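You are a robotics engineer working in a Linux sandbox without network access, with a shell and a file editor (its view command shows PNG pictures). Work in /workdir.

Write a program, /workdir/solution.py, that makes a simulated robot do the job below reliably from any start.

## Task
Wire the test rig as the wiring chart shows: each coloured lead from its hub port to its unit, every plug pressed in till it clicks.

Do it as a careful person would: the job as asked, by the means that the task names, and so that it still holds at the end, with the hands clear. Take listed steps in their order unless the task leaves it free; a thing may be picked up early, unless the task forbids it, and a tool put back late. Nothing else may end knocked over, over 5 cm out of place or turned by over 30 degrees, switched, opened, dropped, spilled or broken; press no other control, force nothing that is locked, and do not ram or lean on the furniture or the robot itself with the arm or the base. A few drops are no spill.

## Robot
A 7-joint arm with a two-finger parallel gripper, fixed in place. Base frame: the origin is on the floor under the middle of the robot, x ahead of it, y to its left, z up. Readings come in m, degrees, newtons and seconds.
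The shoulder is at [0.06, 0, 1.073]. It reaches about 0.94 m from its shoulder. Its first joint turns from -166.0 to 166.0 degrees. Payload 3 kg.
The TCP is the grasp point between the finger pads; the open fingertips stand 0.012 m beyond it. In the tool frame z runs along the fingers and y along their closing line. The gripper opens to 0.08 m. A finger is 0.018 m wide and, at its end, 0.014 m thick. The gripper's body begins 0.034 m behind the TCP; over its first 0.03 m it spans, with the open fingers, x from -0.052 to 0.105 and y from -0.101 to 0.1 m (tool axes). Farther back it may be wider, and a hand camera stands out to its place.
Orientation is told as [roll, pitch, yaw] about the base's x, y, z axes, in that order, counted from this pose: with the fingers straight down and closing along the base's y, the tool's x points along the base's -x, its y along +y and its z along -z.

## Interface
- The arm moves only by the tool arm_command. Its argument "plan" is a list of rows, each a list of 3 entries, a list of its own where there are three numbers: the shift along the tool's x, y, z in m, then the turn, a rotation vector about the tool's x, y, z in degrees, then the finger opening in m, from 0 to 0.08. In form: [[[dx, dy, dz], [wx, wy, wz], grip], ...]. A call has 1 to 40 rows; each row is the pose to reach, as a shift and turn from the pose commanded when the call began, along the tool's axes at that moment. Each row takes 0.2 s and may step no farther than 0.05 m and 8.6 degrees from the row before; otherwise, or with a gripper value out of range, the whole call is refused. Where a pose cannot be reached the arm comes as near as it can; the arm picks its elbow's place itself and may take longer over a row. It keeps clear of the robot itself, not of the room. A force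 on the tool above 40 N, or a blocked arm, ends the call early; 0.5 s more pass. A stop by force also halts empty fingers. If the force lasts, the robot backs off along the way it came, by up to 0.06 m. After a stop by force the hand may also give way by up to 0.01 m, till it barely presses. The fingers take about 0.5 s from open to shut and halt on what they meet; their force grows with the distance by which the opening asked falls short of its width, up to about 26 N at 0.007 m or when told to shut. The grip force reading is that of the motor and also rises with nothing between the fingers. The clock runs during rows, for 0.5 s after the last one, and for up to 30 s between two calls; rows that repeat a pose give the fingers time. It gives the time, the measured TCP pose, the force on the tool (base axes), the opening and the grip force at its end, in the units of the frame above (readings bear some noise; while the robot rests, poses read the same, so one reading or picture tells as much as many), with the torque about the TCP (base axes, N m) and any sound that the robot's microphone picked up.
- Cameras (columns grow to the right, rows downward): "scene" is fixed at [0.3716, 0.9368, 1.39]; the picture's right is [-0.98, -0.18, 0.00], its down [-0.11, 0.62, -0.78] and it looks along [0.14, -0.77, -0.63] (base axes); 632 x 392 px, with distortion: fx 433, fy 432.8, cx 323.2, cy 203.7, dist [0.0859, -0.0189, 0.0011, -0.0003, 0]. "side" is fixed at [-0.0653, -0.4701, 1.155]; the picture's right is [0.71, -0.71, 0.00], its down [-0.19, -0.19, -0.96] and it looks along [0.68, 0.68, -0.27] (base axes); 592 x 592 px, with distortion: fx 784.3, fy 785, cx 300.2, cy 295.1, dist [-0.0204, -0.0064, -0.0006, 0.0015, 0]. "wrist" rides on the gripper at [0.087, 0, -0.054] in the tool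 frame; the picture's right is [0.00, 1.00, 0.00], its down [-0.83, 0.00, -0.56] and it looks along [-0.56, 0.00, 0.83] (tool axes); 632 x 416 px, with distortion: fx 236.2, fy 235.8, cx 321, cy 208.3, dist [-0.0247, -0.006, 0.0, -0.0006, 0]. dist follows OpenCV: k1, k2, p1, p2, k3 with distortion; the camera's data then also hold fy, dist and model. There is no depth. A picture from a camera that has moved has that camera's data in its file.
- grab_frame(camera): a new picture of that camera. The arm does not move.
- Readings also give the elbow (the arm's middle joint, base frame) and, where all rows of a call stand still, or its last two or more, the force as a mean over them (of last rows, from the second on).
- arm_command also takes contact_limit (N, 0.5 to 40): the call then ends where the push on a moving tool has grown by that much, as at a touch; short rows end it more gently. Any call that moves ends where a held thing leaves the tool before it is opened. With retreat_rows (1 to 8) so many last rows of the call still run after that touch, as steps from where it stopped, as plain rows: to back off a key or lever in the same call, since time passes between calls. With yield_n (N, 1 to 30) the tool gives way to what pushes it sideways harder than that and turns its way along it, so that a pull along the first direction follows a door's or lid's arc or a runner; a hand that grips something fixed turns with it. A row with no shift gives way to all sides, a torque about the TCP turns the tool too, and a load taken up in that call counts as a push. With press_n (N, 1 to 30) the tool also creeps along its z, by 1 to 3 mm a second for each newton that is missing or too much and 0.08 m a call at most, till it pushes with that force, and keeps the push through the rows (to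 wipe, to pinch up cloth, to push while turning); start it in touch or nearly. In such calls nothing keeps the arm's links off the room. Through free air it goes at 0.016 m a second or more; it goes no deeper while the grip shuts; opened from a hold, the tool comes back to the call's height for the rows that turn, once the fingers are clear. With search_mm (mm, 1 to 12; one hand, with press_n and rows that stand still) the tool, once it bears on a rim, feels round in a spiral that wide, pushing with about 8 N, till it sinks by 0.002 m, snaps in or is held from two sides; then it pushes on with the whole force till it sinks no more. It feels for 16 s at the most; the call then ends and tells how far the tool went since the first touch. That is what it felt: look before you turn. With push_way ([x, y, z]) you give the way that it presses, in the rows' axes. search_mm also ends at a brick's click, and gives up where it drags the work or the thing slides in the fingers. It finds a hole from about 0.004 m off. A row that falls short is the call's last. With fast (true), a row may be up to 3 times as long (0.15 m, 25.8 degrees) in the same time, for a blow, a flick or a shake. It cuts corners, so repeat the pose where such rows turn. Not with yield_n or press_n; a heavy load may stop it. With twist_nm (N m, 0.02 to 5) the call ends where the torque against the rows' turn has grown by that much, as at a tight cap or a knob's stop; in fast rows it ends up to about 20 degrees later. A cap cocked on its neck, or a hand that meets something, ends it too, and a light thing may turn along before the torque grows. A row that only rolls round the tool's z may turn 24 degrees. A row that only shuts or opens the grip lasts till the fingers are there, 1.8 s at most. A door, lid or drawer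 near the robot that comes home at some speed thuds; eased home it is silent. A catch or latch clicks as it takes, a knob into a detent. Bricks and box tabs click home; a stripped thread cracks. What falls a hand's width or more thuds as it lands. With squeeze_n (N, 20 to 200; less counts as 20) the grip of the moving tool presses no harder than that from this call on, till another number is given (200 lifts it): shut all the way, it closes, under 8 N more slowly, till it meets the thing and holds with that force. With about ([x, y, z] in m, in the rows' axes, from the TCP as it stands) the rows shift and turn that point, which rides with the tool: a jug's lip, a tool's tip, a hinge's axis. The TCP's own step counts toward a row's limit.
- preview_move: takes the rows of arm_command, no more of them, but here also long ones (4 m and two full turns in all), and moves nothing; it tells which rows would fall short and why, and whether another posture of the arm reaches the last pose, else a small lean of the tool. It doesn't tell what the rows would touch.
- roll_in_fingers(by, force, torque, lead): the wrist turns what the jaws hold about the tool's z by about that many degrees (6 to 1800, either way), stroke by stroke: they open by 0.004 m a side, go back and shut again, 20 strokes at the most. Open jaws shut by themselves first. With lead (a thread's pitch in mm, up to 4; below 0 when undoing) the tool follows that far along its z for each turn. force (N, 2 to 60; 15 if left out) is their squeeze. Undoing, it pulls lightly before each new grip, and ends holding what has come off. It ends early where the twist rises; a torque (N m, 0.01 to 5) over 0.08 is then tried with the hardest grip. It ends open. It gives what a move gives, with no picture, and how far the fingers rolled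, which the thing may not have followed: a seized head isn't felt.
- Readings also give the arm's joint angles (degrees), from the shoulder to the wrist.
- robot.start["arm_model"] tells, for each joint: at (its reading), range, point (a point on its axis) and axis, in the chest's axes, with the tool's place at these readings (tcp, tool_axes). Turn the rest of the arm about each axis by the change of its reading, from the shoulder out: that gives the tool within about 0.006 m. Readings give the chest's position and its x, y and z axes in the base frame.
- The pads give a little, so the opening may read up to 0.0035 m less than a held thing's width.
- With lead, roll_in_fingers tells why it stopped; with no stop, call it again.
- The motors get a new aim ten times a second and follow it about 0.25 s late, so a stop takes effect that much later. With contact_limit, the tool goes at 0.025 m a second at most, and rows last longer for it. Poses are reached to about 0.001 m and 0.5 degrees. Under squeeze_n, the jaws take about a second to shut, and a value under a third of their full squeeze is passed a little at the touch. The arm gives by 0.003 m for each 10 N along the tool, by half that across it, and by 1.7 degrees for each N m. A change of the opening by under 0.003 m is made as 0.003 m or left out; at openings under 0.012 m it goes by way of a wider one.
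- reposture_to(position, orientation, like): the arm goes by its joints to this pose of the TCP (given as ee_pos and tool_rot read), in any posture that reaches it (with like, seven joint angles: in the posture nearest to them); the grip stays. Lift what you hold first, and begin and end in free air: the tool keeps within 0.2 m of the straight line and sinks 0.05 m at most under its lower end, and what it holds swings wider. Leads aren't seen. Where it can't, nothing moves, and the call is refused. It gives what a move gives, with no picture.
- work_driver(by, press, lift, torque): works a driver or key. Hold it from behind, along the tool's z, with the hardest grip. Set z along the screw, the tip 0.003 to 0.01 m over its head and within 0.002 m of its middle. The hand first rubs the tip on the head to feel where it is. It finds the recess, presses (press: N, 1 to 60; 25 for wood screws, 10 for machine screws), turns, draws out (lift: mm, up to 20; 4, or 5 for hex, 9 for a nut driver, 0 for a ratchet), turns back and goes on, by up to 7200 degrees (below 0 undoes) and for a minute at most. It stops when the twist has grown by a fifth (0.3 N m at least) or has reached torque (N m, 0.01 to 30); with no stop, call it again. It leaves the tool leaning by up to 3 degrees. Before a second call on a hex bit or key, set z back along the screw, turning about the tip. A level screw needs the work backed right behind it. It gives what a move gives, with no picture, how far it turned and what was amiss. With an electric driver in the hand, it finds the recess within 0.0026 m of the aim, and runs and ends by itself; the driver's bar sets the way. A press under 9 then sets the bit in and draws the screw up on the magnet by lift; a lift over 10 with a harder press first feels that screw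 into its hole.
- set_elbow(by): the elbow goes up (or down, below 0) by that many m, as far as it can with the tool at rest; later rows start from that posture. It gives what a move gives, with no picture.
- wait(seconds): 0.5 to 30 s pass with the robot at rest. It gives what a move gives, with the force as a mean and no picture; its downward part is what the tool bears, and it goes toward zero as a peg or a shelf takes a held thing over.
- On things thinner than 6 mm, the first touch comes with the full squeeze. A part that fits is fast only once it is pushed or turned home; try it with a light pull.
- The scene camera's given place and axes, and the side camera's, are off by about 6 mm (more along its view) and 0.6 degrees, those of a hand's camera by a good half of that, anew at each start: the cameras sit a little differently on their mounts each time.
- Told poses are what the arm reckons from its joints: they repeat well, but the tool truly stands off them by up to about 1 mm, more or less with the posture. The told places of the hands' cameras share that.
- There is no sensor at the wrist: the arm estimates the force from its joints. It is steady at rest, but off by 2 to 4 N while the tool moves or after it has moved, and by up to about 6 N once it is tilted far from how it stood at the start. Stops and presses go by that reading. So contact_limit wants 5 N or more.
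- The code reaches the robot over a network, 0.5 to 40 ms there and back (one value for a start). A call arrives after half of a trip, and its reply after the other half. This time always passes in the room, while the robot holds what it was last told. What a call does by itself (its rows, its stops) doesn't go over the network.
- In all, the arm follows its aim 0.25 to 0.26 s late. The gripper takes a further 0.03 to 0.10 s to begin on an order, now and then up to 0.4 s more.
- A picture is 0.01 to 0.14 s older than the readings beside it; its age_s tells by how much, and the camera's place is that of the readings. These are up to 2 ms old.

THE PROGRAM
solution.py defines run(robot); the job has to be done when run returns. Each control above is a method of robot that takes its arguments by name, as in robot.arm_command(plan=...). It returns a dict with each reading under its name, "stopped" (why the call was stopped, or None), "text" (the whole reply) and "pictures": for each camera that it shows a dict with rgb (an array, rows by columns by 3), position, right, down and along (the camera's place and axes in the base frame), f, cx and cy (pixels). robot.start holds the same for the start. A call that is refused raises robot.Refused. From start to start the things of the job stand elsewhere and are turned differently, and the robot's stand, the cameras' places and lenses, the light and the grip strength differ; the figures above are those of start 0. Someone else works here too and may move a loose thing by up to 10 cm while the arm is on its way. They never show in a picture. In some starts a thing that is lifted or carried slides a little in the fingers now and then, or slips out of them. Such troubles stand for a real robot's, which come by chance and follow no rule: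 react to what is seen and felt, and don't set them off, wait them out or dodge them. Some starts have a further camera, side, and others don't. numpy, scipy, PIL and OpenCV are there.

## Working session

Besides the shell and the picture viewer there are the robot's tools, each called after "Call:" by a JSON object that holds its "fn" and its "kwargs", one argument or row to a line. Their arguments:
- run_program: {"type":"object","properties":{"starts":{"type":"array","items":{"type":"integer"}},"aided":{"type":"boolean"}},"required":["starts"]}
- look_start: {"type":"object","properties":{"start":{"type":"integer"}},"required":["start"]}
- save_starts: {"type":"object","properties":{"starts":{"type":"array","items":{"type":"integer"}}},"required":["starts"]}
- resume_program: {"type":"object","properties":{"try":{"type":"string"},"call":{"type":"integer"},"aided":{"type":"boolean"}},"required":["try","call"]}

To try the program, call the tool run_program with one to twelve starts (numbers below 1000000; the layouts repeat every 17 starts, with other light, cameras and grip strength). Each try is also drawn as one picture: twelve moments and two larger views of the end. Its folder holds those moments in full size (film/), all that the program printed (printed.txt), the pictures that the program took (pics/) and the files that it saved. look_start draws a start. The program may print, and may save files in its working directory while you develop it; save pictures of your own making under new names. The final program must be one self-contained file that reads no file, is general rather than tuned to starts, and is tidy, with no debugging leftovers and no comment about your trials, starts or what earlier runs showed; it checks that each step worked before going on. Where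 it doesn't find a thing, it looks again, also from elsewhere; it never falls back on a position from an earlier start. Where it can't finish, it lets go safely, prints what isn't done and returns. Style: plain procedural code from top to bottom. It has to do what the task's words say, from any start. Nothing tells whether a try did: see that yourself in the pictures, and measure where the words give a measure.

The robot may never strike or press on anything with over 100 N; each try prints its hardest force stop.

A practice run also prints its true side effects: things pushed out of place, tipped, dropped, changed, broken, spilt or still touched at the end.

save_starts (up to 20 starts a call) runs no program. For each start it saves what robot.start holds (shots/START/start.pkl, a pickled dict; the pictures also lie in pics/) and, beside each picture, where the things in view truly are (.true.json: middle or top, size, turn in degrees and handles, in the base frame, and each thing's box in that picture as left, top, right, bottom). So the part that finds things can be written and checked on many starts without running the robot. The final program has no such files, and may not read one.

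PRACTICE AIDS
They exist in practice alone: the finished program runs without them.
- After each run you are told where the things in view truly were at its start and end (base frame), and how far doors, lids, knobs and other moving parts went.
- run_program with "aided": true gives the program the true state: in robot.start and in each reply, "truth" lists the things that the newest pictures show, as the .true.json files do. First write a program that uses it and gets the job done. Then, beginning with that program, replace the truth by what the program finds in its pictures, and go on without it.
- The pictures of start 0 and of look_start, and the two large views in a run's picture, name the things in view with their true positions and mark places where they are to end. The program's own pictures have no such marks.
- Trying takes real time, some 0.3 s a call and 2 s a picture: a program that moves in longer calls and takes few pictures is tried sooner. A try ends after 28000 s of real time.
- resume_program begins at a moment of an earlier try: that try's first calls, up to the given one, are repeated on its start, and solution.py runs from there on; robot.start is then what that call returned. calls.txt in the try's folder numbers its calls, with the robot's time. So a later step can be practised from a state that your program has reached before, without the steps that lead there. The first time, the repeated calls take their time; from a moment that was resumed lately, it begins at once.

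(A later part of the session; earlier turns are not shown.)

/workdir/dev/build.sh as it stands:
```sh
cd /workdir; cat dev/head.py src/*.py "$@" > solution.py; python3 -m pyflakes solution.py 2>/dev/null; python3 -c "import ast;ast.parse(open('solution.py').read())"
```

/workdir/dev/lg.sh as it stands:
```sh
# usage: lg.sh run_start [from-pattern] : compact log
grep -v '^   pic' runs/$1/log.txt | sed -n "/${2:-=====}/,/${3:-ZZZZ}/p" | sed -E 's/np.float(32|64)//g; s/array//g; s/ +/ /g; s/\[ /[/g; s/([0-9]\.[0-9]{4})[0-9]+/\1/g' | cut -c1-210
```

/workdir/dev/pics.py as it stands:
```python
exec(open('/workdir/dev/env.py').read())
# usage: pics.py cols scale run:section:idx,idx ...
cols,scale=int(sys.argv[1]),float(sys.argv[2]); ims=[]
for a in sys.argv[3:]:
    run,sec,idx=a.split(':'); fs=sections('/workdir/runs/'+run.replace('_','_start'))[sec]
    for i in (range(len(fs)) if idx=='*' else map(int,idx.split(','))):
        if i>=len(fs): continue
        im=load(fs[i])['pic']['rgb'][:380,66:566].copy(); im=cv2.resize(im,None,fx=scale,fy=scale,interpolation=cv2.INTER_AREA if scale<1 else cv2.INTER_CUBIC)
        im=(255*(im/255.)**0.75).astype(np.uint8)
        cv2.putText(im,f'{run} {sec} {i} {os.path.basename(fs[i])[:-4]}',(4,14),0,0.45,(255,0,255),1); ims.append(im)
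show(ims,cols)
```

```bash
cd /workdir && sh dev/lg.sh 026_start134 | cut -c1-150;  python3 dev/pics.py 3 1.0 026_134:x_0:0,3 024_115:yellow1_539:2,4 024_115:white3_1867:0,2
```

```text
===== x_0
 true green rig [-0.1377 0.0712 -0.0225] tool [-0.006 0.0063 0.0209] yaw 181 tilt 52
 . 299.6 [-0.135 0.0611 -0.0042] [10.6, 4.6, 13.1] F [-4.8 -3.2 7. ] w 0.0238 0.2 q [49, 52, -4, 82, 21, 45, 18] 
lean 0.003 depth 1.5 [-4.8 -3.2 7. ] [-0.02 -0.06 -0.18] {'snap'}
 true green rig [-0.1363 0.0708 -0.0225] tool [-0.0069 0.0047 0.019 ] yaw 182 tilt 52
 . 300.5 [-0.1352 0.0612 -0.0045] [10.5, 4.5, 13.1] F [-4. -1.9 8.3] w 0.0238 0.1 q [49, 52, -4, 82, 21, 45, 18] 
lean 0.003 depth -1.2 [-4. -1.9 8.3] [-0.06 -0.08 -0.12] {'snap'}
 true green rig [-0.1355 0.0713 -0.0225] tool [-0.0079 0.0044 0.0185] yaw 181 tilt 52
 . 301.5 [-0.1352 0.0612 -0.0045] [10.5, 4.5, 13.1] F [-4.1 -1.8 8.2] w 0.0238 0.0 q [49, 52, -4, 82, 21, 45, 18] 
lean 0.003 depth -2.7 [-4.1 -1.8 8.2] [-0.08 -0.09 -0.11] {'snap'}
 true green rig [-0.1355 0.0713 -0.0225] tool [-0.0079 0.0044 0.0185] yaw 181 tilt 52
```

View /workdir/v/a.png

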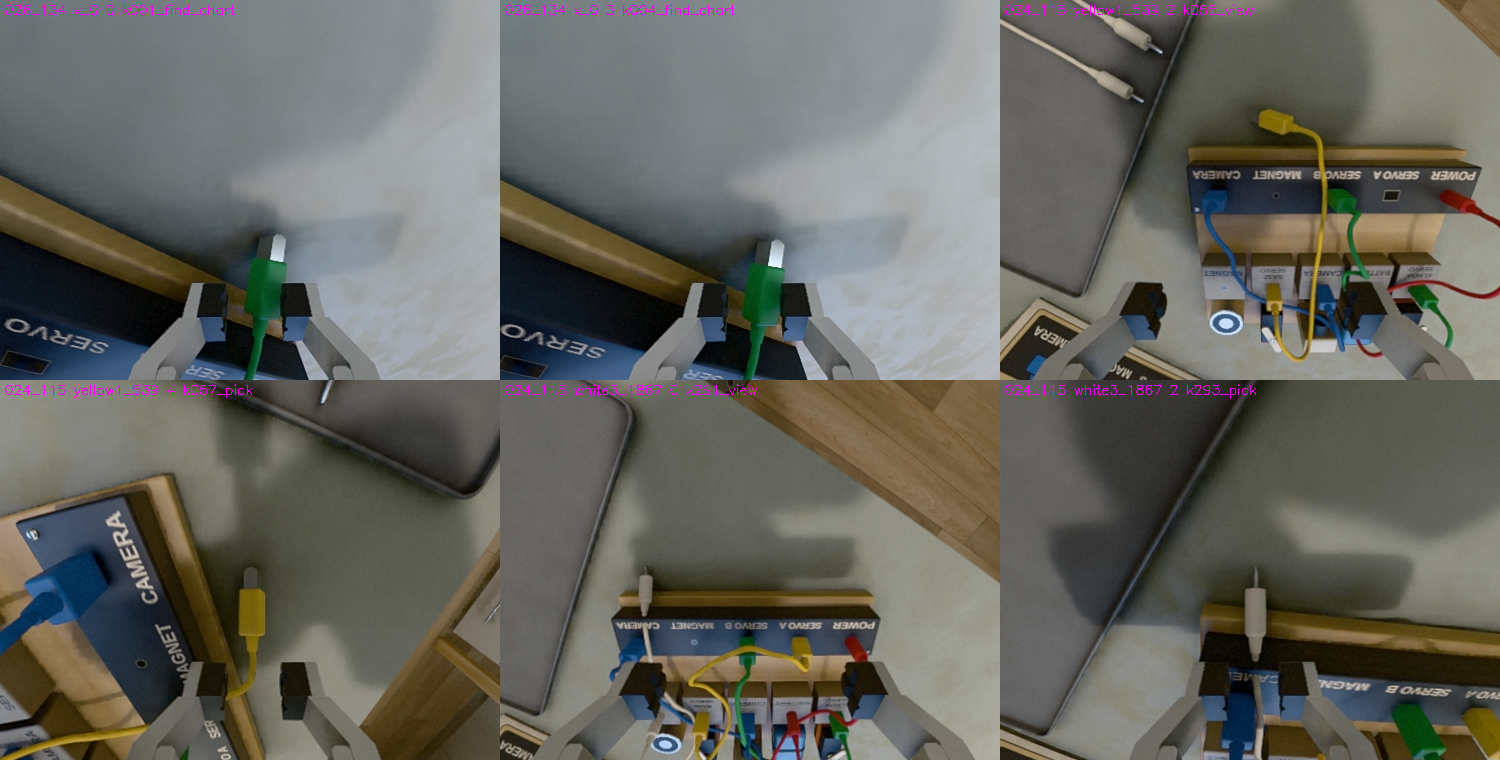

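```bash
cd /workdir && python3 dev/sm.py $(cd runs; ls -d 01[6-9]* 024*) | awk '/^#/{r=$2} /side0/{sub(/_start/,"_",r); print r, $0}' | sed -E 's/.*(0[0-9]{2}_[0-9]+) +[0-9]+ ([a-z0-9_]+) .*( r-?[0-9.]+ c.*)/\1 \2 \3/' | sort -k2 | cut -c1-150; sh dev/lg.sh 024_start138 yellow1_418 "yellow1_461" | sed -n '/true wiped/,/^felt/p' | cut -c1-150;  sh dev/lg.sh 024_start111 green2_173 "green2_262" | sed -n '/true wiped/,$p' | grep -E "true|track|felt" | cut -c1-150; sh dev/lg.sh 024_start111 green2_262 "red6" | sed -n '/^held/,/=====/p' | sed -E 's/ q \[[^]]*\]//' | cut -c1-150 | head -16
```

```text
018_16 blue4_101  r0.73 c2.5 side0 a44 |90/28 w2 f-0.2 in(0,0) <snap12>
017_4 blue4_120  r0.76 c5.7 side0 a35 |90/28 w3 f-0.5 in(0,0) <snap15> !doubts {} !doubts {} !doubts {} end 199.3
019_64 blue4_69  r0.64 c4.3 side0 a50 |90/28 w2 f-0.7 in(0,0) <snap7>
016_1 blue4_69  r0.74 c2.9 side0 a44 |90/28 w2 f-1.3 in(0,0) <snap7>
024_138 blue4_69  r0.8 c2.2 side0 a44 |90/28 w2 f-0.2 in(0,0) <snap12>
024_111 blue4_73  r0.78 c2.5 side0 a44 |90/28 w2 f0.4 in(0,0) <snap10>
018_9 blue4_80  r0.8 c2.3 side0 a44 |90/28 w4 f-1.1 in(0,0) <snap7>
024_116 blue4_81  r0.44 c5.4 side0 a45 |90/28 w3 f0.5 in(0,0) <snap14>
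016_2 blue4_81  r0.74 c2.8 side0 a44 |90/28 w1 f0.3 in(0,0) <snap14>
018_12 blue4_84  r0.8 c2.4 side0 a45 |90/28 w1 f0.8 in(0,0) <snap8>
024_101 blue4_87  r0.75 c2.9 side0 a44 |90/28 w4 f0.1 in(0,0) <snap9>
016_4 blue7_639  r-0.0 c3.7 side0 a69 |None/None NF@668
016_4 blue7_671  r0.81 c2.9 side0 a54 |None/None
016_4 blue7_783  r0.64 c4.5 side0 a44 |None/None NF@812
016_4 blue7_814  r0.78 c4.1 side0 a59 |None/None NF@847
016_4 blue7_920  r0.0 c1.4 side0 a44 |None/None NF@958
016_4 blue7_975  r0.6 c5.0 side0 a45 |None/None NF@1009
024_115 green2_170  r0.83 c2.9 side0 a44 |-90/28 w4 f-0.1 in(0,0) <snap20> R
024_111 green2_173  r0.7 c3.6 side0 a44 |-90/28 w6 f1.5 NF@259
024_126 green2_183  r0.16 c0.4 side0 a45 |-90/28 w1 f-0.4 in(0,0) <snap11>
019_58 green2_206  r0.79 c2.8 side0 a44 |-90/28 w0 f-0.4 in(0,0) <snap14>
016_4 green2_223  r0.78 c2.6 side0 a44 |90/28 w0 f-0.0 in(0,0) <snap14>
024_111 green2_262  r0.68 c3.6 side0 a45 |-90/28 w17 NF@295
024_134 green2_286  r0.71 c3.8 side0 a44 |-90/28 w5 f-0.2 in(0,0) <snap16> R
019_56 yellow1_364  r0.57 c6.1 side0 a54 |90/28 w1 f0.2 in(0,0) <snap14>
016_1 yellow1_379  r0.66 c4.7 side0 a49 |90/28 w4 f-1.2 in(0,0) <snap16> R
024_114 yellow1_381  r0.57 c5.6 side0 a49 |90/28 w2 f-1.5 in(0,0) <snap13>
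024_138 yellow1_418  r0.37 c1.4 side0 a45 |90/28 w11 f-8.2 NF@458
016_13 yellow1_419  r0.01 c0.5 side0 a49 |90/28 w2 f0.5 in(0,0) <snap9>
018_34 yellow1_422  r0.83 c2.1 side0 a44 |90/28 w2 f0.4 in(0,0) <snap15>
016_4 yellow1_429  r0.85 c2.2 side0 a45 |90/28 w4 f-0.4 in(0,0) <snap16> R
019_51 yellow1_431  r0.83 c2.5 side0 a49 |90/28 w7 f-1.2 in(0,0) R <snap16> R
019_64 yellow1_449  r0.71 c4.0 side0 a49 |90/28 w6 f-0.3 in(0,0) <snap21> R
019_66 yellow1_472  r0.88 c2.3 side0 a49 |90/28 w7 f0.5 in(0,1) R <snap18> R
018_16 yellow1_520  r0.85 c8.5 side0 a59 |-90/28 w4 f0.1 in(0,0) <snap18> R
024_134 yellow1_581  r0.75 c2.2 side0 a45 |90/28 w4 f-0.5 in(0,0) <snap18> R
 true wiped yellow rig [-0.0506 0.0519 0.0108] tool [0.0038 -0.0001 0.0178] yaw 0 tilt 11
 . 444.1 [-0.0546 0.0518 0.0475] [0.2, -27.8, 13.8] F [-1.8 -0.7 2.3] w 0.0122 28.3 q [60, 37, -23, 118, 13, 2, 17] 
 . 448.7 [-0.0933 0.0507 0.0434] [-0.1, -28.2, 103.6] F [-5.3 0.1 20.4] w 0.0122 27.9 q [13, 33, 19, 114, 34, 30, -103] 
 . 449.6 [-0.0931 0.0508 0.0436] [-0.2, -28.1, 103.5] F [-2.3 -0.4 11.6] w 0.0122 27.8 q [13, 33, 19, 114, 34, 29, -103] 
lean 0.003 depth -8.1962 [-2.3 -0.4 11.6] [-0.29 -0.1 -0.17] {'snap'}
felt -8.1962
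 true wiped green rig [-0.0573 -0.0002 0.0195] tool [-0.0009 -0.0002 0.0129] yaw -180 tilt 6
felt 1.4864
 true missed green rig [-0.0793 0.002 0.0255] tool [-0.0014 0.0003 0.0134] yaw 90 tilt 6
 true missed green rig [-0.0789 0.0039 0.0255] tool [-0.0013 0.0003 0.0131] yaw 90 tilt 6
 true missed green rig [-0.0785 0.0008 0.0255] tool [-0.0015 0.0004 0.0132] yaw 90 tilt 6
 true missed green rig [-0.0803 0.0022 0.0255] tool [-0.0013 0.0002 0.0133] yaw 90 tilt 6
 true missed green rig [-0.0771 0.0026 0.0255] tool [-0.0011 0.0006 0.013 ] yaw 90 tilt 6
 true missed green rig [-0.0811 0.0033 0.0255] tool [-0.0017 -0.0003 0.0131] yaw 90 tilt 6
 true missed green rig [-0.0807 0.0002 0.0245] tool [-0.0011 0.0004 0.0135] yaw 90 tilt 6
 true missed green rig [-0.0779 0.0038 0.0255] tool [-0.0016 -0.0002 0.0131] yaw 90 tilt 6
 true missed green rig [-0.0775 0.0006 0.0255] tool [-0.0018 -0.0003 0.0131] yaw 90 tilt 6
track 18 [-4.9099 -1.1837 -0.0182]
track 19 [-0.0601 0.0534 -0.0144]
held {'colour': 'green', 'side': 0, 'pivot': ([-0.0036, 0. , 0.0066]), 'angle': (45.0634), 'length': (0.0328)}
 true picked green rig [-0.1248 0.044 -0.0225] tool [0.0021 -0.0001 0.011 ] yaw -171 tilt 52
 . 278.1 [-0.1151 -0.0001 0.0803] [0.0, -10.2, 10.9] F [2. 0.3 2.8] w 0.0125 29.9 
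track 13 [0.4738 0.2427 -0.0761]
stance -90 28
 . 279.9 [-0.0389 -0.0007 0.0567] [0.2, -28.2, 10.8] F [-1.3 0.8 1.5] w 0.0125 30.5 
track 17 [0.1317 -0.3207 0.0505]
 true carried green rig [-0.0362 -0.0004 0.0465] tool [0.0023 -0.0002 0.0103] yaw -180 tilt 19
 . 281.6 [-0.0382 0.0001 0.027 ] [0.1, -28.2, 10.8] F [-0.1 0.1 2.4] w 0.0125 29.9 
 . 282.4 [-0.0383 -0. 0.0269] [0.1, -28.2, 10.8] F [-0.1 0.3 2.5] w 0.0125 29.8 
 . 285.2 [-0.0571 -0.001 0.0314] [0.3, -29.3, 10.6] F [9.6 1.2 1.4] w 0.0125 29.7 
 . 285.9 [-0.0571 -0.001 0.0313] [0.3, -29.3, 10.6] F [9.6 1. 1.6] w 0.0125 30.3 
 true wiped green rig [-0.0536 -0.0012 0.0205] tool [0.0023 -0.0002 0.0111] yaw -180 tilt 17
 . 287.2 [-0.0588 0.0003 0.0495] [0.1, -28.5, 10.7] F [0.2 2.7 1.3] w 0.0125 29.5 
 . 288.2 [-0.0385 -0.0003 0.0572] [0.1, -28.3, 10.8] F [-0.5 1.7 0.1] w 0.0125 29.9 
track 16 [-5.5009 -1.2685 -0.0644]
```

```bash
cd /workdir && sh dev/build.sh; wc -l src/*.py dev/head.py && cat src/10_base.py src/20_arm.py
```

```text
  160 src/10_base.py
  170 src/20_arm.py
  267 src/30_rig.py
  160 src/40_plugs.py
   43 src/50_chart.py
  205 src/60_grasp.py
  256 src/70_insert.py
  170 src/90_run.py
   32 dev/head.py
 1463 total
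"""Wires the test rig as its chart shows."""
import cv2
import numpy as np
from scipy.optimize import least_squares
from scipy.spatial.transform import Rotation

DOWN = np.diag([-1.0, 1.0, -1.0])
UP = np.array([0.0, 0.0, 1.0])
SHOULDER = np.array([0.06, 0.0, 1.073])
EYE = np.array([0.087, 0.0, -0.054])
PAD_MIDDLE = np.array([0.0, 0.0, 0.003])
PAD_FACE, PAD_BACK, PAD_TIP = 0.009, 0.0096, 0.0105

# The rig's frame: origin in the middle of the sockets' plane, x from the hub to the units, y to the left.
COLUMNS = 0.052 * np.array([2, 1, 0, -1, -2])
HUB_X, UNIT_X = -0.079, 0.027
HUB_FRONT, HUB_BACK, HUB_END = -0.105, -0.061, 0.130
UNIT_FRONT, UNIT_BACK = -0.001, 0.044
BOARD_X, BOARD_Y, BOARD_Z, BENCH_Z = 0.115, 0.134, -0.028, -0.044
SOCKETS = np.array([[x, y, 0.0] for x in (HUB_X, UNIT_X) for y in COLUMNS])
USUAL_BENCH = 0.75

# The chart's frame: at the sockets' height under the middle of its hub row, x into its face, which leans back.
CHART_PADS = np.array([[x, 1.5 * y, z] for x, z in ((0.0, 0.0174), (0.0667, 0.1324)) for y in COLUMNS])
CHART_FOOT, CHART_HALF, CHART_TOP, CHART_SLOPE = -0.035, 0.21, 0.225, 1.73

# A plug's frame: origin in the middle of its body, z along the nose, y across its wide side.
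# hue is (log red/green, log green/blue); size and nose are extents along the plug's axes.
HALF_BODY, RELIEF = 0.013, 0.010
FULL_LEAN, WIPE_RANGE = 28, 62
HOVER = 0.002
PLUGS = {"blue": dict(hue=(-0.85, -0.5), size=(0.010, 0.017), nose=(0.0045, 0.012, 0.009), round=False),
         "green": dict(hue=(-1.05, 0.6), size=(0.013, 0.015), nose=(0.008, 0.0115, 0.013), round=False),
         "red": dict(hue=(1.15, 0.1), size=(0.012, 0.012), nose=(0.0055, 0.0055, 0.010), round=True),
         "yellow": dict(hue=(0.18, 1.35), size=(0.013, 0.015), nose=(0.008, 0.0115, 0.013), round=False),
         "white": dict(hue=(0.04, 0.06), size=(0.011, 0.011), nose=(0.0035, 0.0035, 0.014), round=True)}


# ---------------------------------------------------------------- geometry

def about_z(degrees):
    c, s = np.cos(np.radians(degrees)), np.sin(np.radians(degrees))
    return np.array([[c, -s, 0], [s, c, 0], [0, 0, 1]])


def about_y(degrees):
    c, s = np.cos(np.radians(degrees)), np.sin(np.radians(degrees))
    return np.array([[c, 0, s], [0, 1, 0], [-s, 0, c]])


def turn(vector):
    return cv2.Rodrigues(np.asarray(vector, float))[0]


def unit(vector):
    return vector / (np.linalg.norm(vector, axis=-1, keepdims=True) + 1e-12)


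def tool_axes(heading, lean=0.0):
    """Fingers down and tipped towards the heading by lean; the hand camera trails behind."""
    return about_z(heading) @ about_y(-lean) @ DOWN


def bearing(point):
    return np.degrees(np.arctan2(point[1] - SHOULDER[1], point[0] - SHOULDER[0]))


def from_rig(rig, points):
    return np.asarray(points, float) @ about_z(rig[3]).T + rig[:3]


def to_rig(rig, points):
    return (np.asarray(points, float) - rig[:3]) @ about_z(rig[3])


def camera_pose(picture, mount=None):
    """Place and axes of a camera, with the correction for how it sits on its mount."""
    mount = picture.get("mount", np.zeros(6)) if mount is None else mount
    axes = np.array([picture["right"], picture["down"], picture["along"]]).T
    return picture["position"] + axes @ mount[:3], axes @ turn(mount[3:])


def to_pixels(picture, seen):
    depth = np.maximum(seen[..., 2], 1e-3)
    x, y = np.clip(seen[..., 0] / depth, -1.7, 1.7), np.clip(seen[..., 1] / depth, -1.2, 1.2)
    k1, k2, p1, p2, k3 = picture.get("dist", np.zeros(5))
    r = x * x + y * y
    scale = 1 + r * (k1 + r * (k2 + r * k3))
    u = x * scale + 2 * p1 * x * y + p2 * (r + 2 * x * x)
    v = y * scale + p1 * (r + 2 * y * y) + 2 * p2 * x * y
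    return np.stack([picture["cx"] + picture["f"] * u, picture["cy"] + picture.get("fy", picture["f"]) * v], -1)


def project(picture, points, mount=None):
    place, axes = camera_pose(picture, mount)
    return to_pixels(picture, (np.asarray(points) - place) @ axes)


def rays(picture, pixels):
    matrix = np.array([[picture["f"], 0, picture["cx"]], [0, picture.get("fy", picture["f"]), picture["cy"]], [0, 0, 1]])
    flat = cv2.undistortPoints(np.asarray(pixels, float).reshape(-1, 1, 2), matrix,
                               np.asarray(picture.get("dist", np.zeros(5)), float)).reshape(-1, 2)
    place, axes = camera_pose(picture)
    return place, unit(np.c_[flat, np.ones(len(flat))] @ axes.T)


def on_level(picture, pixels, height):
    place, ways = rays(picture, pixels)
    return place + ways * ((height - place[2]) / np.minimum(ways[:, 2:], -1e-3))


def sample(image, pixels, how=cv2.INTER_LINEAR):
    return cv2.remap(image, np.asarray(pixels, np.float32), None, how)


def level_grid(frame, xs, ys, z=0.0):
    """Points of a level grid in a rig-like frame; rows run along its x and columns along its y."""
    x, y = np.meshgrid(xs, ys, indexing="ij")
    return from_rig(frame, np.stack([x, y, np.full_like(x, z)], -1))


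def log_colours(picture, dark=8):
    return np.log(cv2.GaussianBlur(picture["rgb"].astype(np.float32), (0, 0), 0.7) + dark)


def box_corners(low, high):
    return np.array([[x, y, z] for x in (low[0], high[0]) for y in (low[1], high[1]) for z in (low[2], high[2])])


def finger_parts(opening):
    """Corners of the convex pieces of both fingers, in the tool frame."""
    inner = opening / 2
    tip = box_corners((-0.009, inner, -0.0065), (0.009, inner + 0.0145, 0.012))
    shank = np.r_[box_corners((-0.009, inner + 0.008, -0.006), (0.009, inner + 0.016, -0.006)),
                  box_corners((-0.0105, inner + 0.014, -0.045), (0.0105, inner + 0.028, -0.026))]
    return [part * [1, side, 1] for side in (1, -1) for part in (tip, shank)]


def clear_of_hand(picture, margin=1):
    """1 where the picture shows the room and 0 where it shows the gripper."""
    mask = np.ones(picture["rgb"].shape[:2], np.uint8)
    if "tool" in picture:
        place, axes = picture["tool"]
        for part in finger_parts(picture["opening"]):
            hull = cv2.convexHull(np.round(project(picture, part @ axes.T + place) * 16).astype(np.int32))
            cv2.fillConvexPoly(mask, hull, 0, shift=4)
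        mask[int(0.91 * len(mask)):] = 0
        mask = cv2.erode(mask, np.ones((2 * margin + 1,) * 2, np.uint8))
    return mask.astype(np.float32)


def fine_peak(scores):
    """Index of the greatest score, to a fraction of a step, and that score."""
    top = np.unravel_index(scores.argmax(), scores.shape)
    fine = np.array(top, float)
    for axis, index in enumerate(top):
        if 0 < index < scores.shape[axis] - 1:
            low, mid, high = (scores[top[:axis] + (index + k,) + top[axis + 1:]] for k in (-1, 0, 1))
            fine[axis] += 0.5 * (low - high) / min(low - 2 * mid + high, -1e-9)
    return fine, scores[top]


# ---------------------------------------------------------------- moving the arm

def measured_pose(reading):
    return np.array(reading["ee_pos"]), Rotation.from_euler("xyz", reading["tool_rot"], degrees=True).as_matrix() @ DOWN


def stretch(place, axes):
    """Distance from the shoulder to the wrist that a tool pose needs; the straight arm makes 0.719 m."""
    offset = SHOULDER - (place - 0.207 * axes[:, 2])
    along = offset @ axes[:, 2]
    return np.hypot(along, np.linalg.norm(offset - along * axes[:, 2]) - 0.088)


def wrist_state(place, axes):
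    """The last joint's angle at a pose with the elbow up, and the elbow's distance from the tool's axis, where the wrist flips."""
    joint = place - 0.207 * axes[:, 2]
    wrist = joint - 0.088 * about_z(bearing(joint))[:, 0]
    for _ in range(4):
        span, along = min(np.linalg.norm(wrist - SHOULDER), 0.719), unit(wrist - SHOULDER)
        bend = np.arccos(min((span ** 2 + 0.3928 ** 2 - 0.3266 ** 2) / (2 * span * 0.3928), 1)) + 0.2116
        elbow = wrist + 0.384 * (unit(UP - along * along[2]) * np.sin(bend) - along * np.cos(bend))
        offset = (elbow - joint) @ axes * [1, 1, 0]
        wrist = joint + 0.088 * axes @ unit(offset)
    return (np.degrees(np.arctan2(-offset[1], offset[0])) + 210) % 360 - 210, np.linalg.norm(offset)


def listen(job, reading):
    job["sounds"] |= {sound for sound in ("snap", "pop") if sound in str(reading.get("heard", ""))}


def note_reading(job, reading, aim=None):
    """Keeps the newest reading, its sounds, whether the arm followed, and the pose from which the next rows count."""
    pose = measured_pose(reading)
    followed = (aim is not None and not reading["stopped"] and np.linalg.norm(aim[0] - pose[0]) < 0.025
                and angle_between(aim[1], pose[1]) < 3)
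    job.update(reading=reading, pose=pose, followed=followed, aim=aim if followed else pose)
    listen(job, reading)
    DBG('   .', reading['time_s'], to_rig(job['rig'], pose[0]), reading['tool_rot'], 'F', np.round(np.array(reading.get('mean force', reading['contact_force'])) @ about_z(job['rig'][3]), 1), 'w', reading['gripper_width'], reading['grasp_force'], 'q', [int(a) for a in reading['joint angles']], reading.get('heard', ''))
    DBG('NOT FOLLOWED', reading['stopped'], [l for l in reading['text'].split('\n') if l.split(':')[0] not in reading]) if aim is not None and not followed else 0


def command(job, control, aim, **arguments):
    """Calls one of the robot's controls. A refusal counts as a move that the arm didn't follow."""
    try:
        note_reading(job, control(**arguments), aim)
    except job["robot"].Refused:
        DBG('! refused', _sys.exc_info()[1])
        job["followed"] = False
    return job["reading"]


def send(job, poses, grip=None, **options):
    """Runs poses of the base frame as the rows of one call."""
    job["grip"] = job["grip"] if grip is None else float(np.clip(grip, 0, 0.08))
    place, axes = job["aim"]
    plan = [[((p - place) @ axes).tolist(), Rotation.from_matrix(axes.T @ a).as_rotvec(degrees=True).tolist(), job["grip"]]
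            for p, a in poses]
    return command(job, job["robot"].arm_command, poses[-1], plan=plan, **options)


def move_through(job, waypoints, grip=None, speed=0.15, spin=40.0, **options):
    """Goes through (place, axes) waypoints with a soft start and end. Tells whether it got there unstopped."""
    poses = [job["aim"]]
    for place, axes in waypoints:
        poses.append((np.array(place, float), poses[-1][1] if axes is None else axes))
    turns = [Rotation.from_matrix(a[1].T @ b[1]).as_rotvec() for a, b in zip(poses, poses[1:])]
    spans = [max(np.linalg.norm(b[0] - a[0]) / speed, np.degrees(np.linalg.norm(w)) / spin, 1e-4)
             for a, b, w in zip(poses, poses[1:], turns)]
    ends = np.cumsum(spans)
    count = int(np.ceil(ends[-1] / 0.2))
    rows = []
    for moment in ends[-1] * (1 - np.cos(np.pi * np.arange(1, count + 1) / count)) / 2:
        k = min(int(np.searchsorted(ends, moment)), len(spans) - 1)
        share = 1 - (ends[k] - moment) / spans[k]
        rows.append((poses[k][0] + share * (poses[k + 1][0] - poses[k][0]), poses[k][1] @ turn(share * turns[k])))
    while rows:
        start = job["aim"]
        batch = rows[:40]
        far = [k for k, row in enumerate(batch) if angle_between(start[1], row[1]) > 160]
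        batch = batch[:far[0]] if far else batch
        rows = rows[len(batch):]
        long_rows = any(np.linalg.norm(a[0] - b[0]) > 0.048 or angle_between(a[1], b[1]) > 8.0
                        for a, b in zip([start] + batch, batch))
        send(job, batch, grip, **(dict(options, fast=True) if long_rows else options))
        if not job["followed"]:
            return False
    return True


def move(job, place, axes=None, **options):
    return move_through(job, [(place, axes)], **options)


def settle(job):
    """In free air: takes out the drift between the pose from which the rows count and the measured one."""
    (aim, aim_axes), (place, axes) = job["aim"], job["pose"]
    job["aim"] = aim + 0.7 * (place - aim), axes if angle_between(aim_axes, axes) > 0.6 else aim_axes


def raise_elbow(job):
    """Brings the elbow back over the line from the shoulder to the hand, from where it drifts off."""
    sideways = about_z(bearing(job["pose"][0]))[:, 1]
    if abs((job["reading"]["elbow"] - SHOULDER) @ sideways) > 0.07:
        command(job, job["robot"].set_elbow, job["aim"], by=0.3)
        DBG('! elbow')


def wrist_heading(place, axes, last_joint):
    """The tool's heading, counted within the turn that goes with that angle of the last joint."""
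    lowest = bearing(place) - last_joint - 180
    return lowest + (np.degrees(np.arctan2(-axes[0, 1], axes[1, 1])) - lowest) % 360


def route(job, place, axes, height):
    """Waypoints that rise to a height, cross over and come down at a pose. The wrist turns upright, the way that it can."""
    start, end = (np.r_[point[:2], max(point[2], height)] for point in (job["aim"][0], place))
    headings = wrist_heading(*job["aim"], job["reading"]["joint angles"][6]), wrist_heading(place, axes, wrist_state(place, axes)[0])
    between = [(start + share * (end - start), tool_axes(headings[0] + share * (headings[1] - headings[0])))
               for share in (0.2, 0.5, 0.8) if abs(headings[1] - headings[0]) > 20]
    return [(start, None)] + [within_reach(*pose, 0.715) for pose in between + [(end, axes)]] + [(place, axes)]


def travel(job, place, axes, grip=None):
    """Takes the empty hand to a pose, by way of a fresh posture if the arm gets stuck at its joints' limits."""
    if not move_through(job, route(job, place, axes, job["rig"][2] + 0.16), grip, speed=0.22, spin=50):
        move(job, job["aim"][0] - 0.12 * job["aim"][1][:, 2])
        way = bearing(job["aim"][0])
        rest = SHOULDER + about_z(way) @ [0.45, 0, 0.03]
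        command(job, job["robot"].reposture_to, None, position=rest.tolist(), orientation=[0, 0, way], like=[way, -5, 0, 120, 0, 60, 0])
        move_through(job, route(job, place, axes, job["rig"][2] + 0.16), grip, speed=0.22, spin=50)
    settle(job)
    return job["followed"]


def angle_between(axes, other):
    return np.degrees(np.arccos(np.clip((np.trace(axes.T @ other) - 1) / 2, -1, 1)))


def set_grip(job, opening):
    return send(job, [job["aim"]], opening)["gripper_width"]


def look(job, camera="wrist"):
    reading = job["robot"].grab_frame(camera=camera)
    listen(job, reading)
    picture = dict(reading["pictures"][camera])
    if camera == "wrist":
        picture.update(mount=job["mount"], tool=job["pose"], opening=job["reading"]["gripper_width"])
    KEEP(job, picture)
    return picture


def within_reach(place, axes, longest=0.70):
    while stretch(place, axes) > longest:
        place = place - 0.01 * about_z(bearing(place))[:, 0]
    return place, axes


def viewing_pose(target, heading, lean, height, back):
    """The tool pose that puts the hand camera that high over a target and that far behind it."""
    axes = tool_axes(heading, lean)
    return target + UP * height - about_z(heading)[:, 0] * back - axes @ EYE, axes


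def view(job, *viewpoint):
    """Takes a picture, with empty open fingers, from as near to a viewing pose as the arm reaches."""
    travel(job, *within_reach(*viewing_pose(*viewpoint)), 0.08)
    return look(job)
```

```bash
cd /workdir && cat src/60_grasp.py
```

```text
# ---------------------------------------------------------------- picking a plug up

def box_points(low, high, step):
    return np.stack(np.meshgrid(*[np.linspace(a, b, int(np.ceil((b - a) / step)) + 1) for a, b in zip(low, high)]), -1).reshape(-1, 3)


def hand_points(opening):
    """Points on the fingertips, and on the rest of the hand with some room to spare, in the tool frame."""
    inner = opening / 2
    finger = np.r_[box_points((-0.009, inner - 0.005, -0.006), (0.009, inner + 0.0145, 0.012), 0.01),
                   box_points((-0.012, inner + 0.012, -0.022), (0.012, inner + 0.03, -0.022), 0.012)]
    return np.r_[finger, finger * [1, -1, 1],
                 box_points((-0.021, -0.104, -0.031), (0.021, 0.104, -0.031), 0.016),
                 box_points((-0.033, -0.104, -0.045), (0.033, 0.104, -0.045), 0.022),
                 box_points((-0.056, -0.021, -0.09), (-0.056, 0.021, -0.047), 0.015),
                 box_points((0.072, -0.017, -0.085), (0.12, 0.017, -0.04), 0.016),
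                 box_points((-0.05, -0.05, -0.25), (0.05, 0.05, -0.1), 0.1)]


def skyline(job, points):
    """The height of the known things (bench, rig, seated plugs, chart) under each point."""
    x, y, _ = np.moveaxis(to_rig(job["rig"], points), -1, 0)
    height = np.full(x.shape, BENCH_Z + 0.001)
    for front, back, top in ((-BOARD_X, BOARD_X, BOARD_Z), (HUB_FRONT, HUB_BACK, 0), (UNIT_FRONT, UNIT_BACK, 0), (0.052, BOARD_X, 0.029)):
        height[(x > front - 0.002) & (x < back + 0.002) & (np.abs(y) < BOARD_Y + 0.002)] = top
    for socket in job["seated"]:
        height[np.hypot(x - SOCKETS[socket, 0], y - SOCKETS[socket, 1]) < 0.012] = 2 * HALF_BODY + RELIEF
    x, y, _ = np.moveaxis(to_rig(job["chart"], points), -1, 0)
    chart = np.minimum(BENCH_Z + CHART_SLOPE * (x - CHART_FOOT), CHART_TOP + 0.02)
    return job["rig"][2] + np.maximum(height, np.where(np.abs(y) < CHART_HALF + 0.01, chart, -1))


def room_for(job, places, axes, opening, floor=0.0):
    """The index of the first of many tool poses that the arm reaches with the hand clear of the known things, or None."""
    points = hand_points(opening) @ np.swapaxes(axes, 1, 2) + places[:, None]
    for k in np.flatnonzero((points[..., 2] > np.maximum(skyline(job, points), floor)).all(1)):
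        last_joint, from_flip = wrist_state(places[k], axes[k])
        if stretch(places[k], axes[k]) < 0.712 and -200 < last_joint < 138 and from_flip > 0.05:
            return k
    return None


def plan_grasp(job, colour, place, axes):
    """The best grip on the rear of a plug's body: (cost, tool place, tool axes, opening), or None."""
    plug = PLUGS[colour]
    opening = np.hypot(*plug["size"]) + 0.004 if not plug["round"] else plug["size"][1] + 0.011
    floor = min(place[2] - plug["size"][0] / 2 - 0.0005, job["rig"][2] + BENCH_Z + 0.005)
    diagonal = np.degrees(np.arctan2(*plug["size"]))
    narrow_side = 2 if job["wiring"][colour][0] in job["seated"] else 6
    options = []
    for roll in range(0, 360, 6):
        frame = axes @ about_z(roll)
        askew = 0 if plug["round"] else abs((roll + 90) % 180 - 90)
        if abs(frame[2, 1]) > 0.65:
            continue
        for angle in range(35, 111, 5):
            tool = frame @ about_y(-angle)
            for shallow in (0.0, 0.003, 0.005, 0.0065, 0.0075, 0.0085):
                cost = (abs(angle - 43) / 20 + 2 * (angle > WIPE_RANGE) + 80 * shallow + 3 * abs(frame[2, 1])
                        + min((3 * askew / diagonal) ** 2, narrow_side + (3 * (90 - askew) / (90 - diagonal)) ** 2)
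                        + 2 * (1 + tool[2, 2]) - 0.2 * tool[:, 1] @ about_z(job["rig"][3])[:, 1])
                if tool[2, 2] < -0.66:
                    options.append((cost, place + frame @ [shallow, 0, -0.006] - tool @ PAD_MIDDLE, tool, opening))
    options.sort(key=lambda option: option[0])
    for first in range(0, len(options), 100):
        some = options[first:first + 100]
        free = room_for(job, np.array([o[1] for o in some]), np.array([o[2] for o in some]), opening, floor)
        if free is not None:
            return some[free]
    return None


def over_board(job, point):
    return (np.abs(to_rig(job["rig"], point)[:2]) < [BOARD_X + 0.01, BOARD_Y + 0.01]).all()


def loose_guesses(job, picture, colour):
    """Plug guesses but for those on the chart or in a socket; those beside the rig come first."""
    eye, rig = camera_pose(picture)[0], job["rig"]
    seated = from_rig(rig, SOCKETS[sorted(job["seated"])] + UP * HALF_BODY)
    kept = []
    for place, heading, score in plug_guesses(picture, colour, rig[2] + BOARD_Z):
        sight = unit(place - eye)
        behind, along, _ = to_rig(job["chart"], place)
        in_socket = (np.linalg.norm(np.cross(seated - eye, sight), axis=1) < 0.01).any()
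        if not in_socket and not (behind > CHART_FOOT and abs(along) < CHART_HALF + 0.1):
            on_rig = over_board(job, place) or over_board(job, place + sight * 0.055 / sight[2])
            kept.append((0.4 * on_rig - score, place, heading, score))
    return [guess[1:] for guess in sorted(kept, key=lambda guess: guess[0])]


def inspect(job, colour, spot, way, again=True):
    """Looks at a spot from both sides of the way that a plug lies there. Gives the loose plugs of that colour."""
    targets, viewpoint = [spot + about_z(way)[:, 1] * side for side in (0.07, -0.07)], (job["rig"][3], -10, 0.22, 0.08)
    poses = [viewing_pose(target, *viewpoint) for target in targets]
    nearer = max((within_reach(*pose)[0] - pose[0] for pose in poses), key=np.linalg.norm)
    pictures = [view(job, target + nearer, *viewpoint) for target in targets]
    raise_elbow(job)
    track_rig(job, pictures[0])
    plugs = []
    for order in (1, -1):
        for guess in loose_guesses(job, pictures[::order][0], colour)[:4]:
            if plugs and guess[2] < 0.5 or len(plugs) == 2:
                continue
            place, axes, scores = lying_plug(pictures[::order], colour, guess)
            DBG('fit', colour, to_rig(job['rig'], place), axes[:, 2] @ about_z(job['rig'][3]), axes[2, 1], guess[2], scores)
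            least = 0.7 if colour != "white" else 0.9 if over_board(job, place) else 0.86
            if scores.mean() < least or scores.min() < 0.55:
                continue
            if again and not plugs and abs(axes[:, 2] @ about_z(way)[:, 1]) > 0.75:
                DBG('! again')
                plugs = inspect(job, colour, place, np.degrees(np.arctan2(axes[1, 2], axes[0, 2])), False)
                if plugs:
                    return plugs
            flat = -0.17 < axes[2, 2] < 0.3 and place[2] < job["rig"][2] + BENCH_Z + 0.015
            place, axes = sharpen(pictures, colour, place, axes, flat)
            plugs.append(dict(place=place, axes=axes, flat=flat, pictures=pictures, grasp=plan_grasp(job, colour, place, axes)))
            VS(job, colour, place, axes, plugs[-1]['grasp'])
        if plugs:
            break
    return plugs


def find_loose_plugs(job, colour):
    """Looks where a plug was last left, if anywhere, and then over the rig and the bench all round it."""
    rig, heading = job["rig"], job["chart"][3]
    stations = [(0, -0.22), (-0.1, -0.03), (0.03, 0.03), (0, 0.22), (0.05, -0.42)]
    plugs = []
    if colour in job["left_at"]:
        plugs = inspect(job, colour, from_rig(rig, [-0.14, job["left_at"][colour], BOARD_Z]), rig[3])
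        stations.insert(2, stations.pop(0))
    for ahead, aside in stations:
        if plugs:
            break
        picture = view(job, rig[:3] + about_z(heading) @ [ahead, aside, 0], heading, -18, 0.33, 0.08)
        track_rig(job, picture)
        for guess in loose_guesses(job, picture, colour)[:2]:
            if not plugs and guess[2] > 0.4:
                plugs = inspect(job, colour, *guess[:2])
    return plugs


def holding(job, colour):
    size = PLUGS[colour]["size"]
    return job["grip"] == 0 and size[0] - 0.0021 < job["reading"]["gripper_width"] < np.hypot(*size) + 0.003


def grip_side(job, colour, slack=0.0013):
    """Across which of its axes (0 or 1) the fingers hold the plug's body, or None if they don't."""
    misfit = np.abs(job["reading"]["gripper_width"] + 0.0008 - np.array(PLUGS[colour]["size"]))
    return None if misfit.min() > slack + 0.0005 * PLUGS[colour]["round"] else int(misfit[1] <= misfit[0])


def pick(job, colour, plug):
    """Takes a last look and grips the plug. Gives how it sits in the hand, or None."""
    _, spot, tool, opening = plug["grasp"]
    near = spot - 0.035 * tool[:, 2] + 0.008 * UP
    if not (travel(job, near + 0.025 * UP, tool, opening) and move(job, near, tool, contact_limit=10)):
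        return None
    settle(job)
    picture = look(job)
    across = np.linalg.svd([plug["place"] - camera_pose(picture)[0]])[2][1:]
    place, axes, score = fit_plug([picture], colour, plug["place"], plug["axes"], np.c_[0.002 * across, np.zeros((2, 3))])
    DBG('last look', score, 1000 * (place - plug['place']), 'tool z', tool[:, 2] @ about_z(job['rig'][3]), 'y', tool[:, 1] @ about_z(job['rig'][3]))
    if score[0] < (0.6 if colour == "white" else 0.3) or np.linalg.norm(place - plug["place"]) > 0.004:
        return None
    place, axes = sharpen(plug["pictures"] + [picture], colour, place, axes, plug["flat"])
    grasp = plan_grasp(job, colour, place, axes)
    VS(job, colour, place, axes, grasp)
    if grasp is None or angle_between(tool, grasp[2]) > 25:
        return None
    _, spot, tool, _ = grasp
    move(job, spot + 0.006 * UP, tool, speed=0.04, contact_limit=10)
    settle(job)
    move(job, spot, tool, speed=0.01, contact_limit=6)
    if job["pose"][0][2] > spot[2] + 0.001:
        move(job, spot, speed=0.01, contact_limit=8)
    if job["pose"][0][2] > spot[2] + 0.003:
        DBG('! blocked')
        back_off(job)
        return None
    spot, tool = job["pose"]
    set_grip(job, 0)
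    if not holding(job, colour):
        let_go(job)
        return None
    middle, nose = (place - spot) @ tool * [1, 0, 1], unit(axes[:, 2] @ tool * [1, 0, 1])
    pivot = middle + nose * ((PAD_MIDDLE - middle) @ nose)
    held = dict(colour=colour, side=grip_side(job, colour), pivot=pivot, angle=np.degrees(np.arctan2(nose[0], nose[2])),
                length=(middle - pivot) @ nose + HALF_BODY + PLUGS[colour]["nose"][2])
    DBG('held', held)
    TP(job, colour, 'picked')
    return held


def back_off(job):
    place, axes = job["aim"]
    move(job, place + 0.012 * UP - 0.07 * axes[:, 2], speed=0.08)


def let_go(job):
    set_grip(job, max(job["reading"]["gripper_width"], 0.012) + 0.012)
    back_off(job)
```

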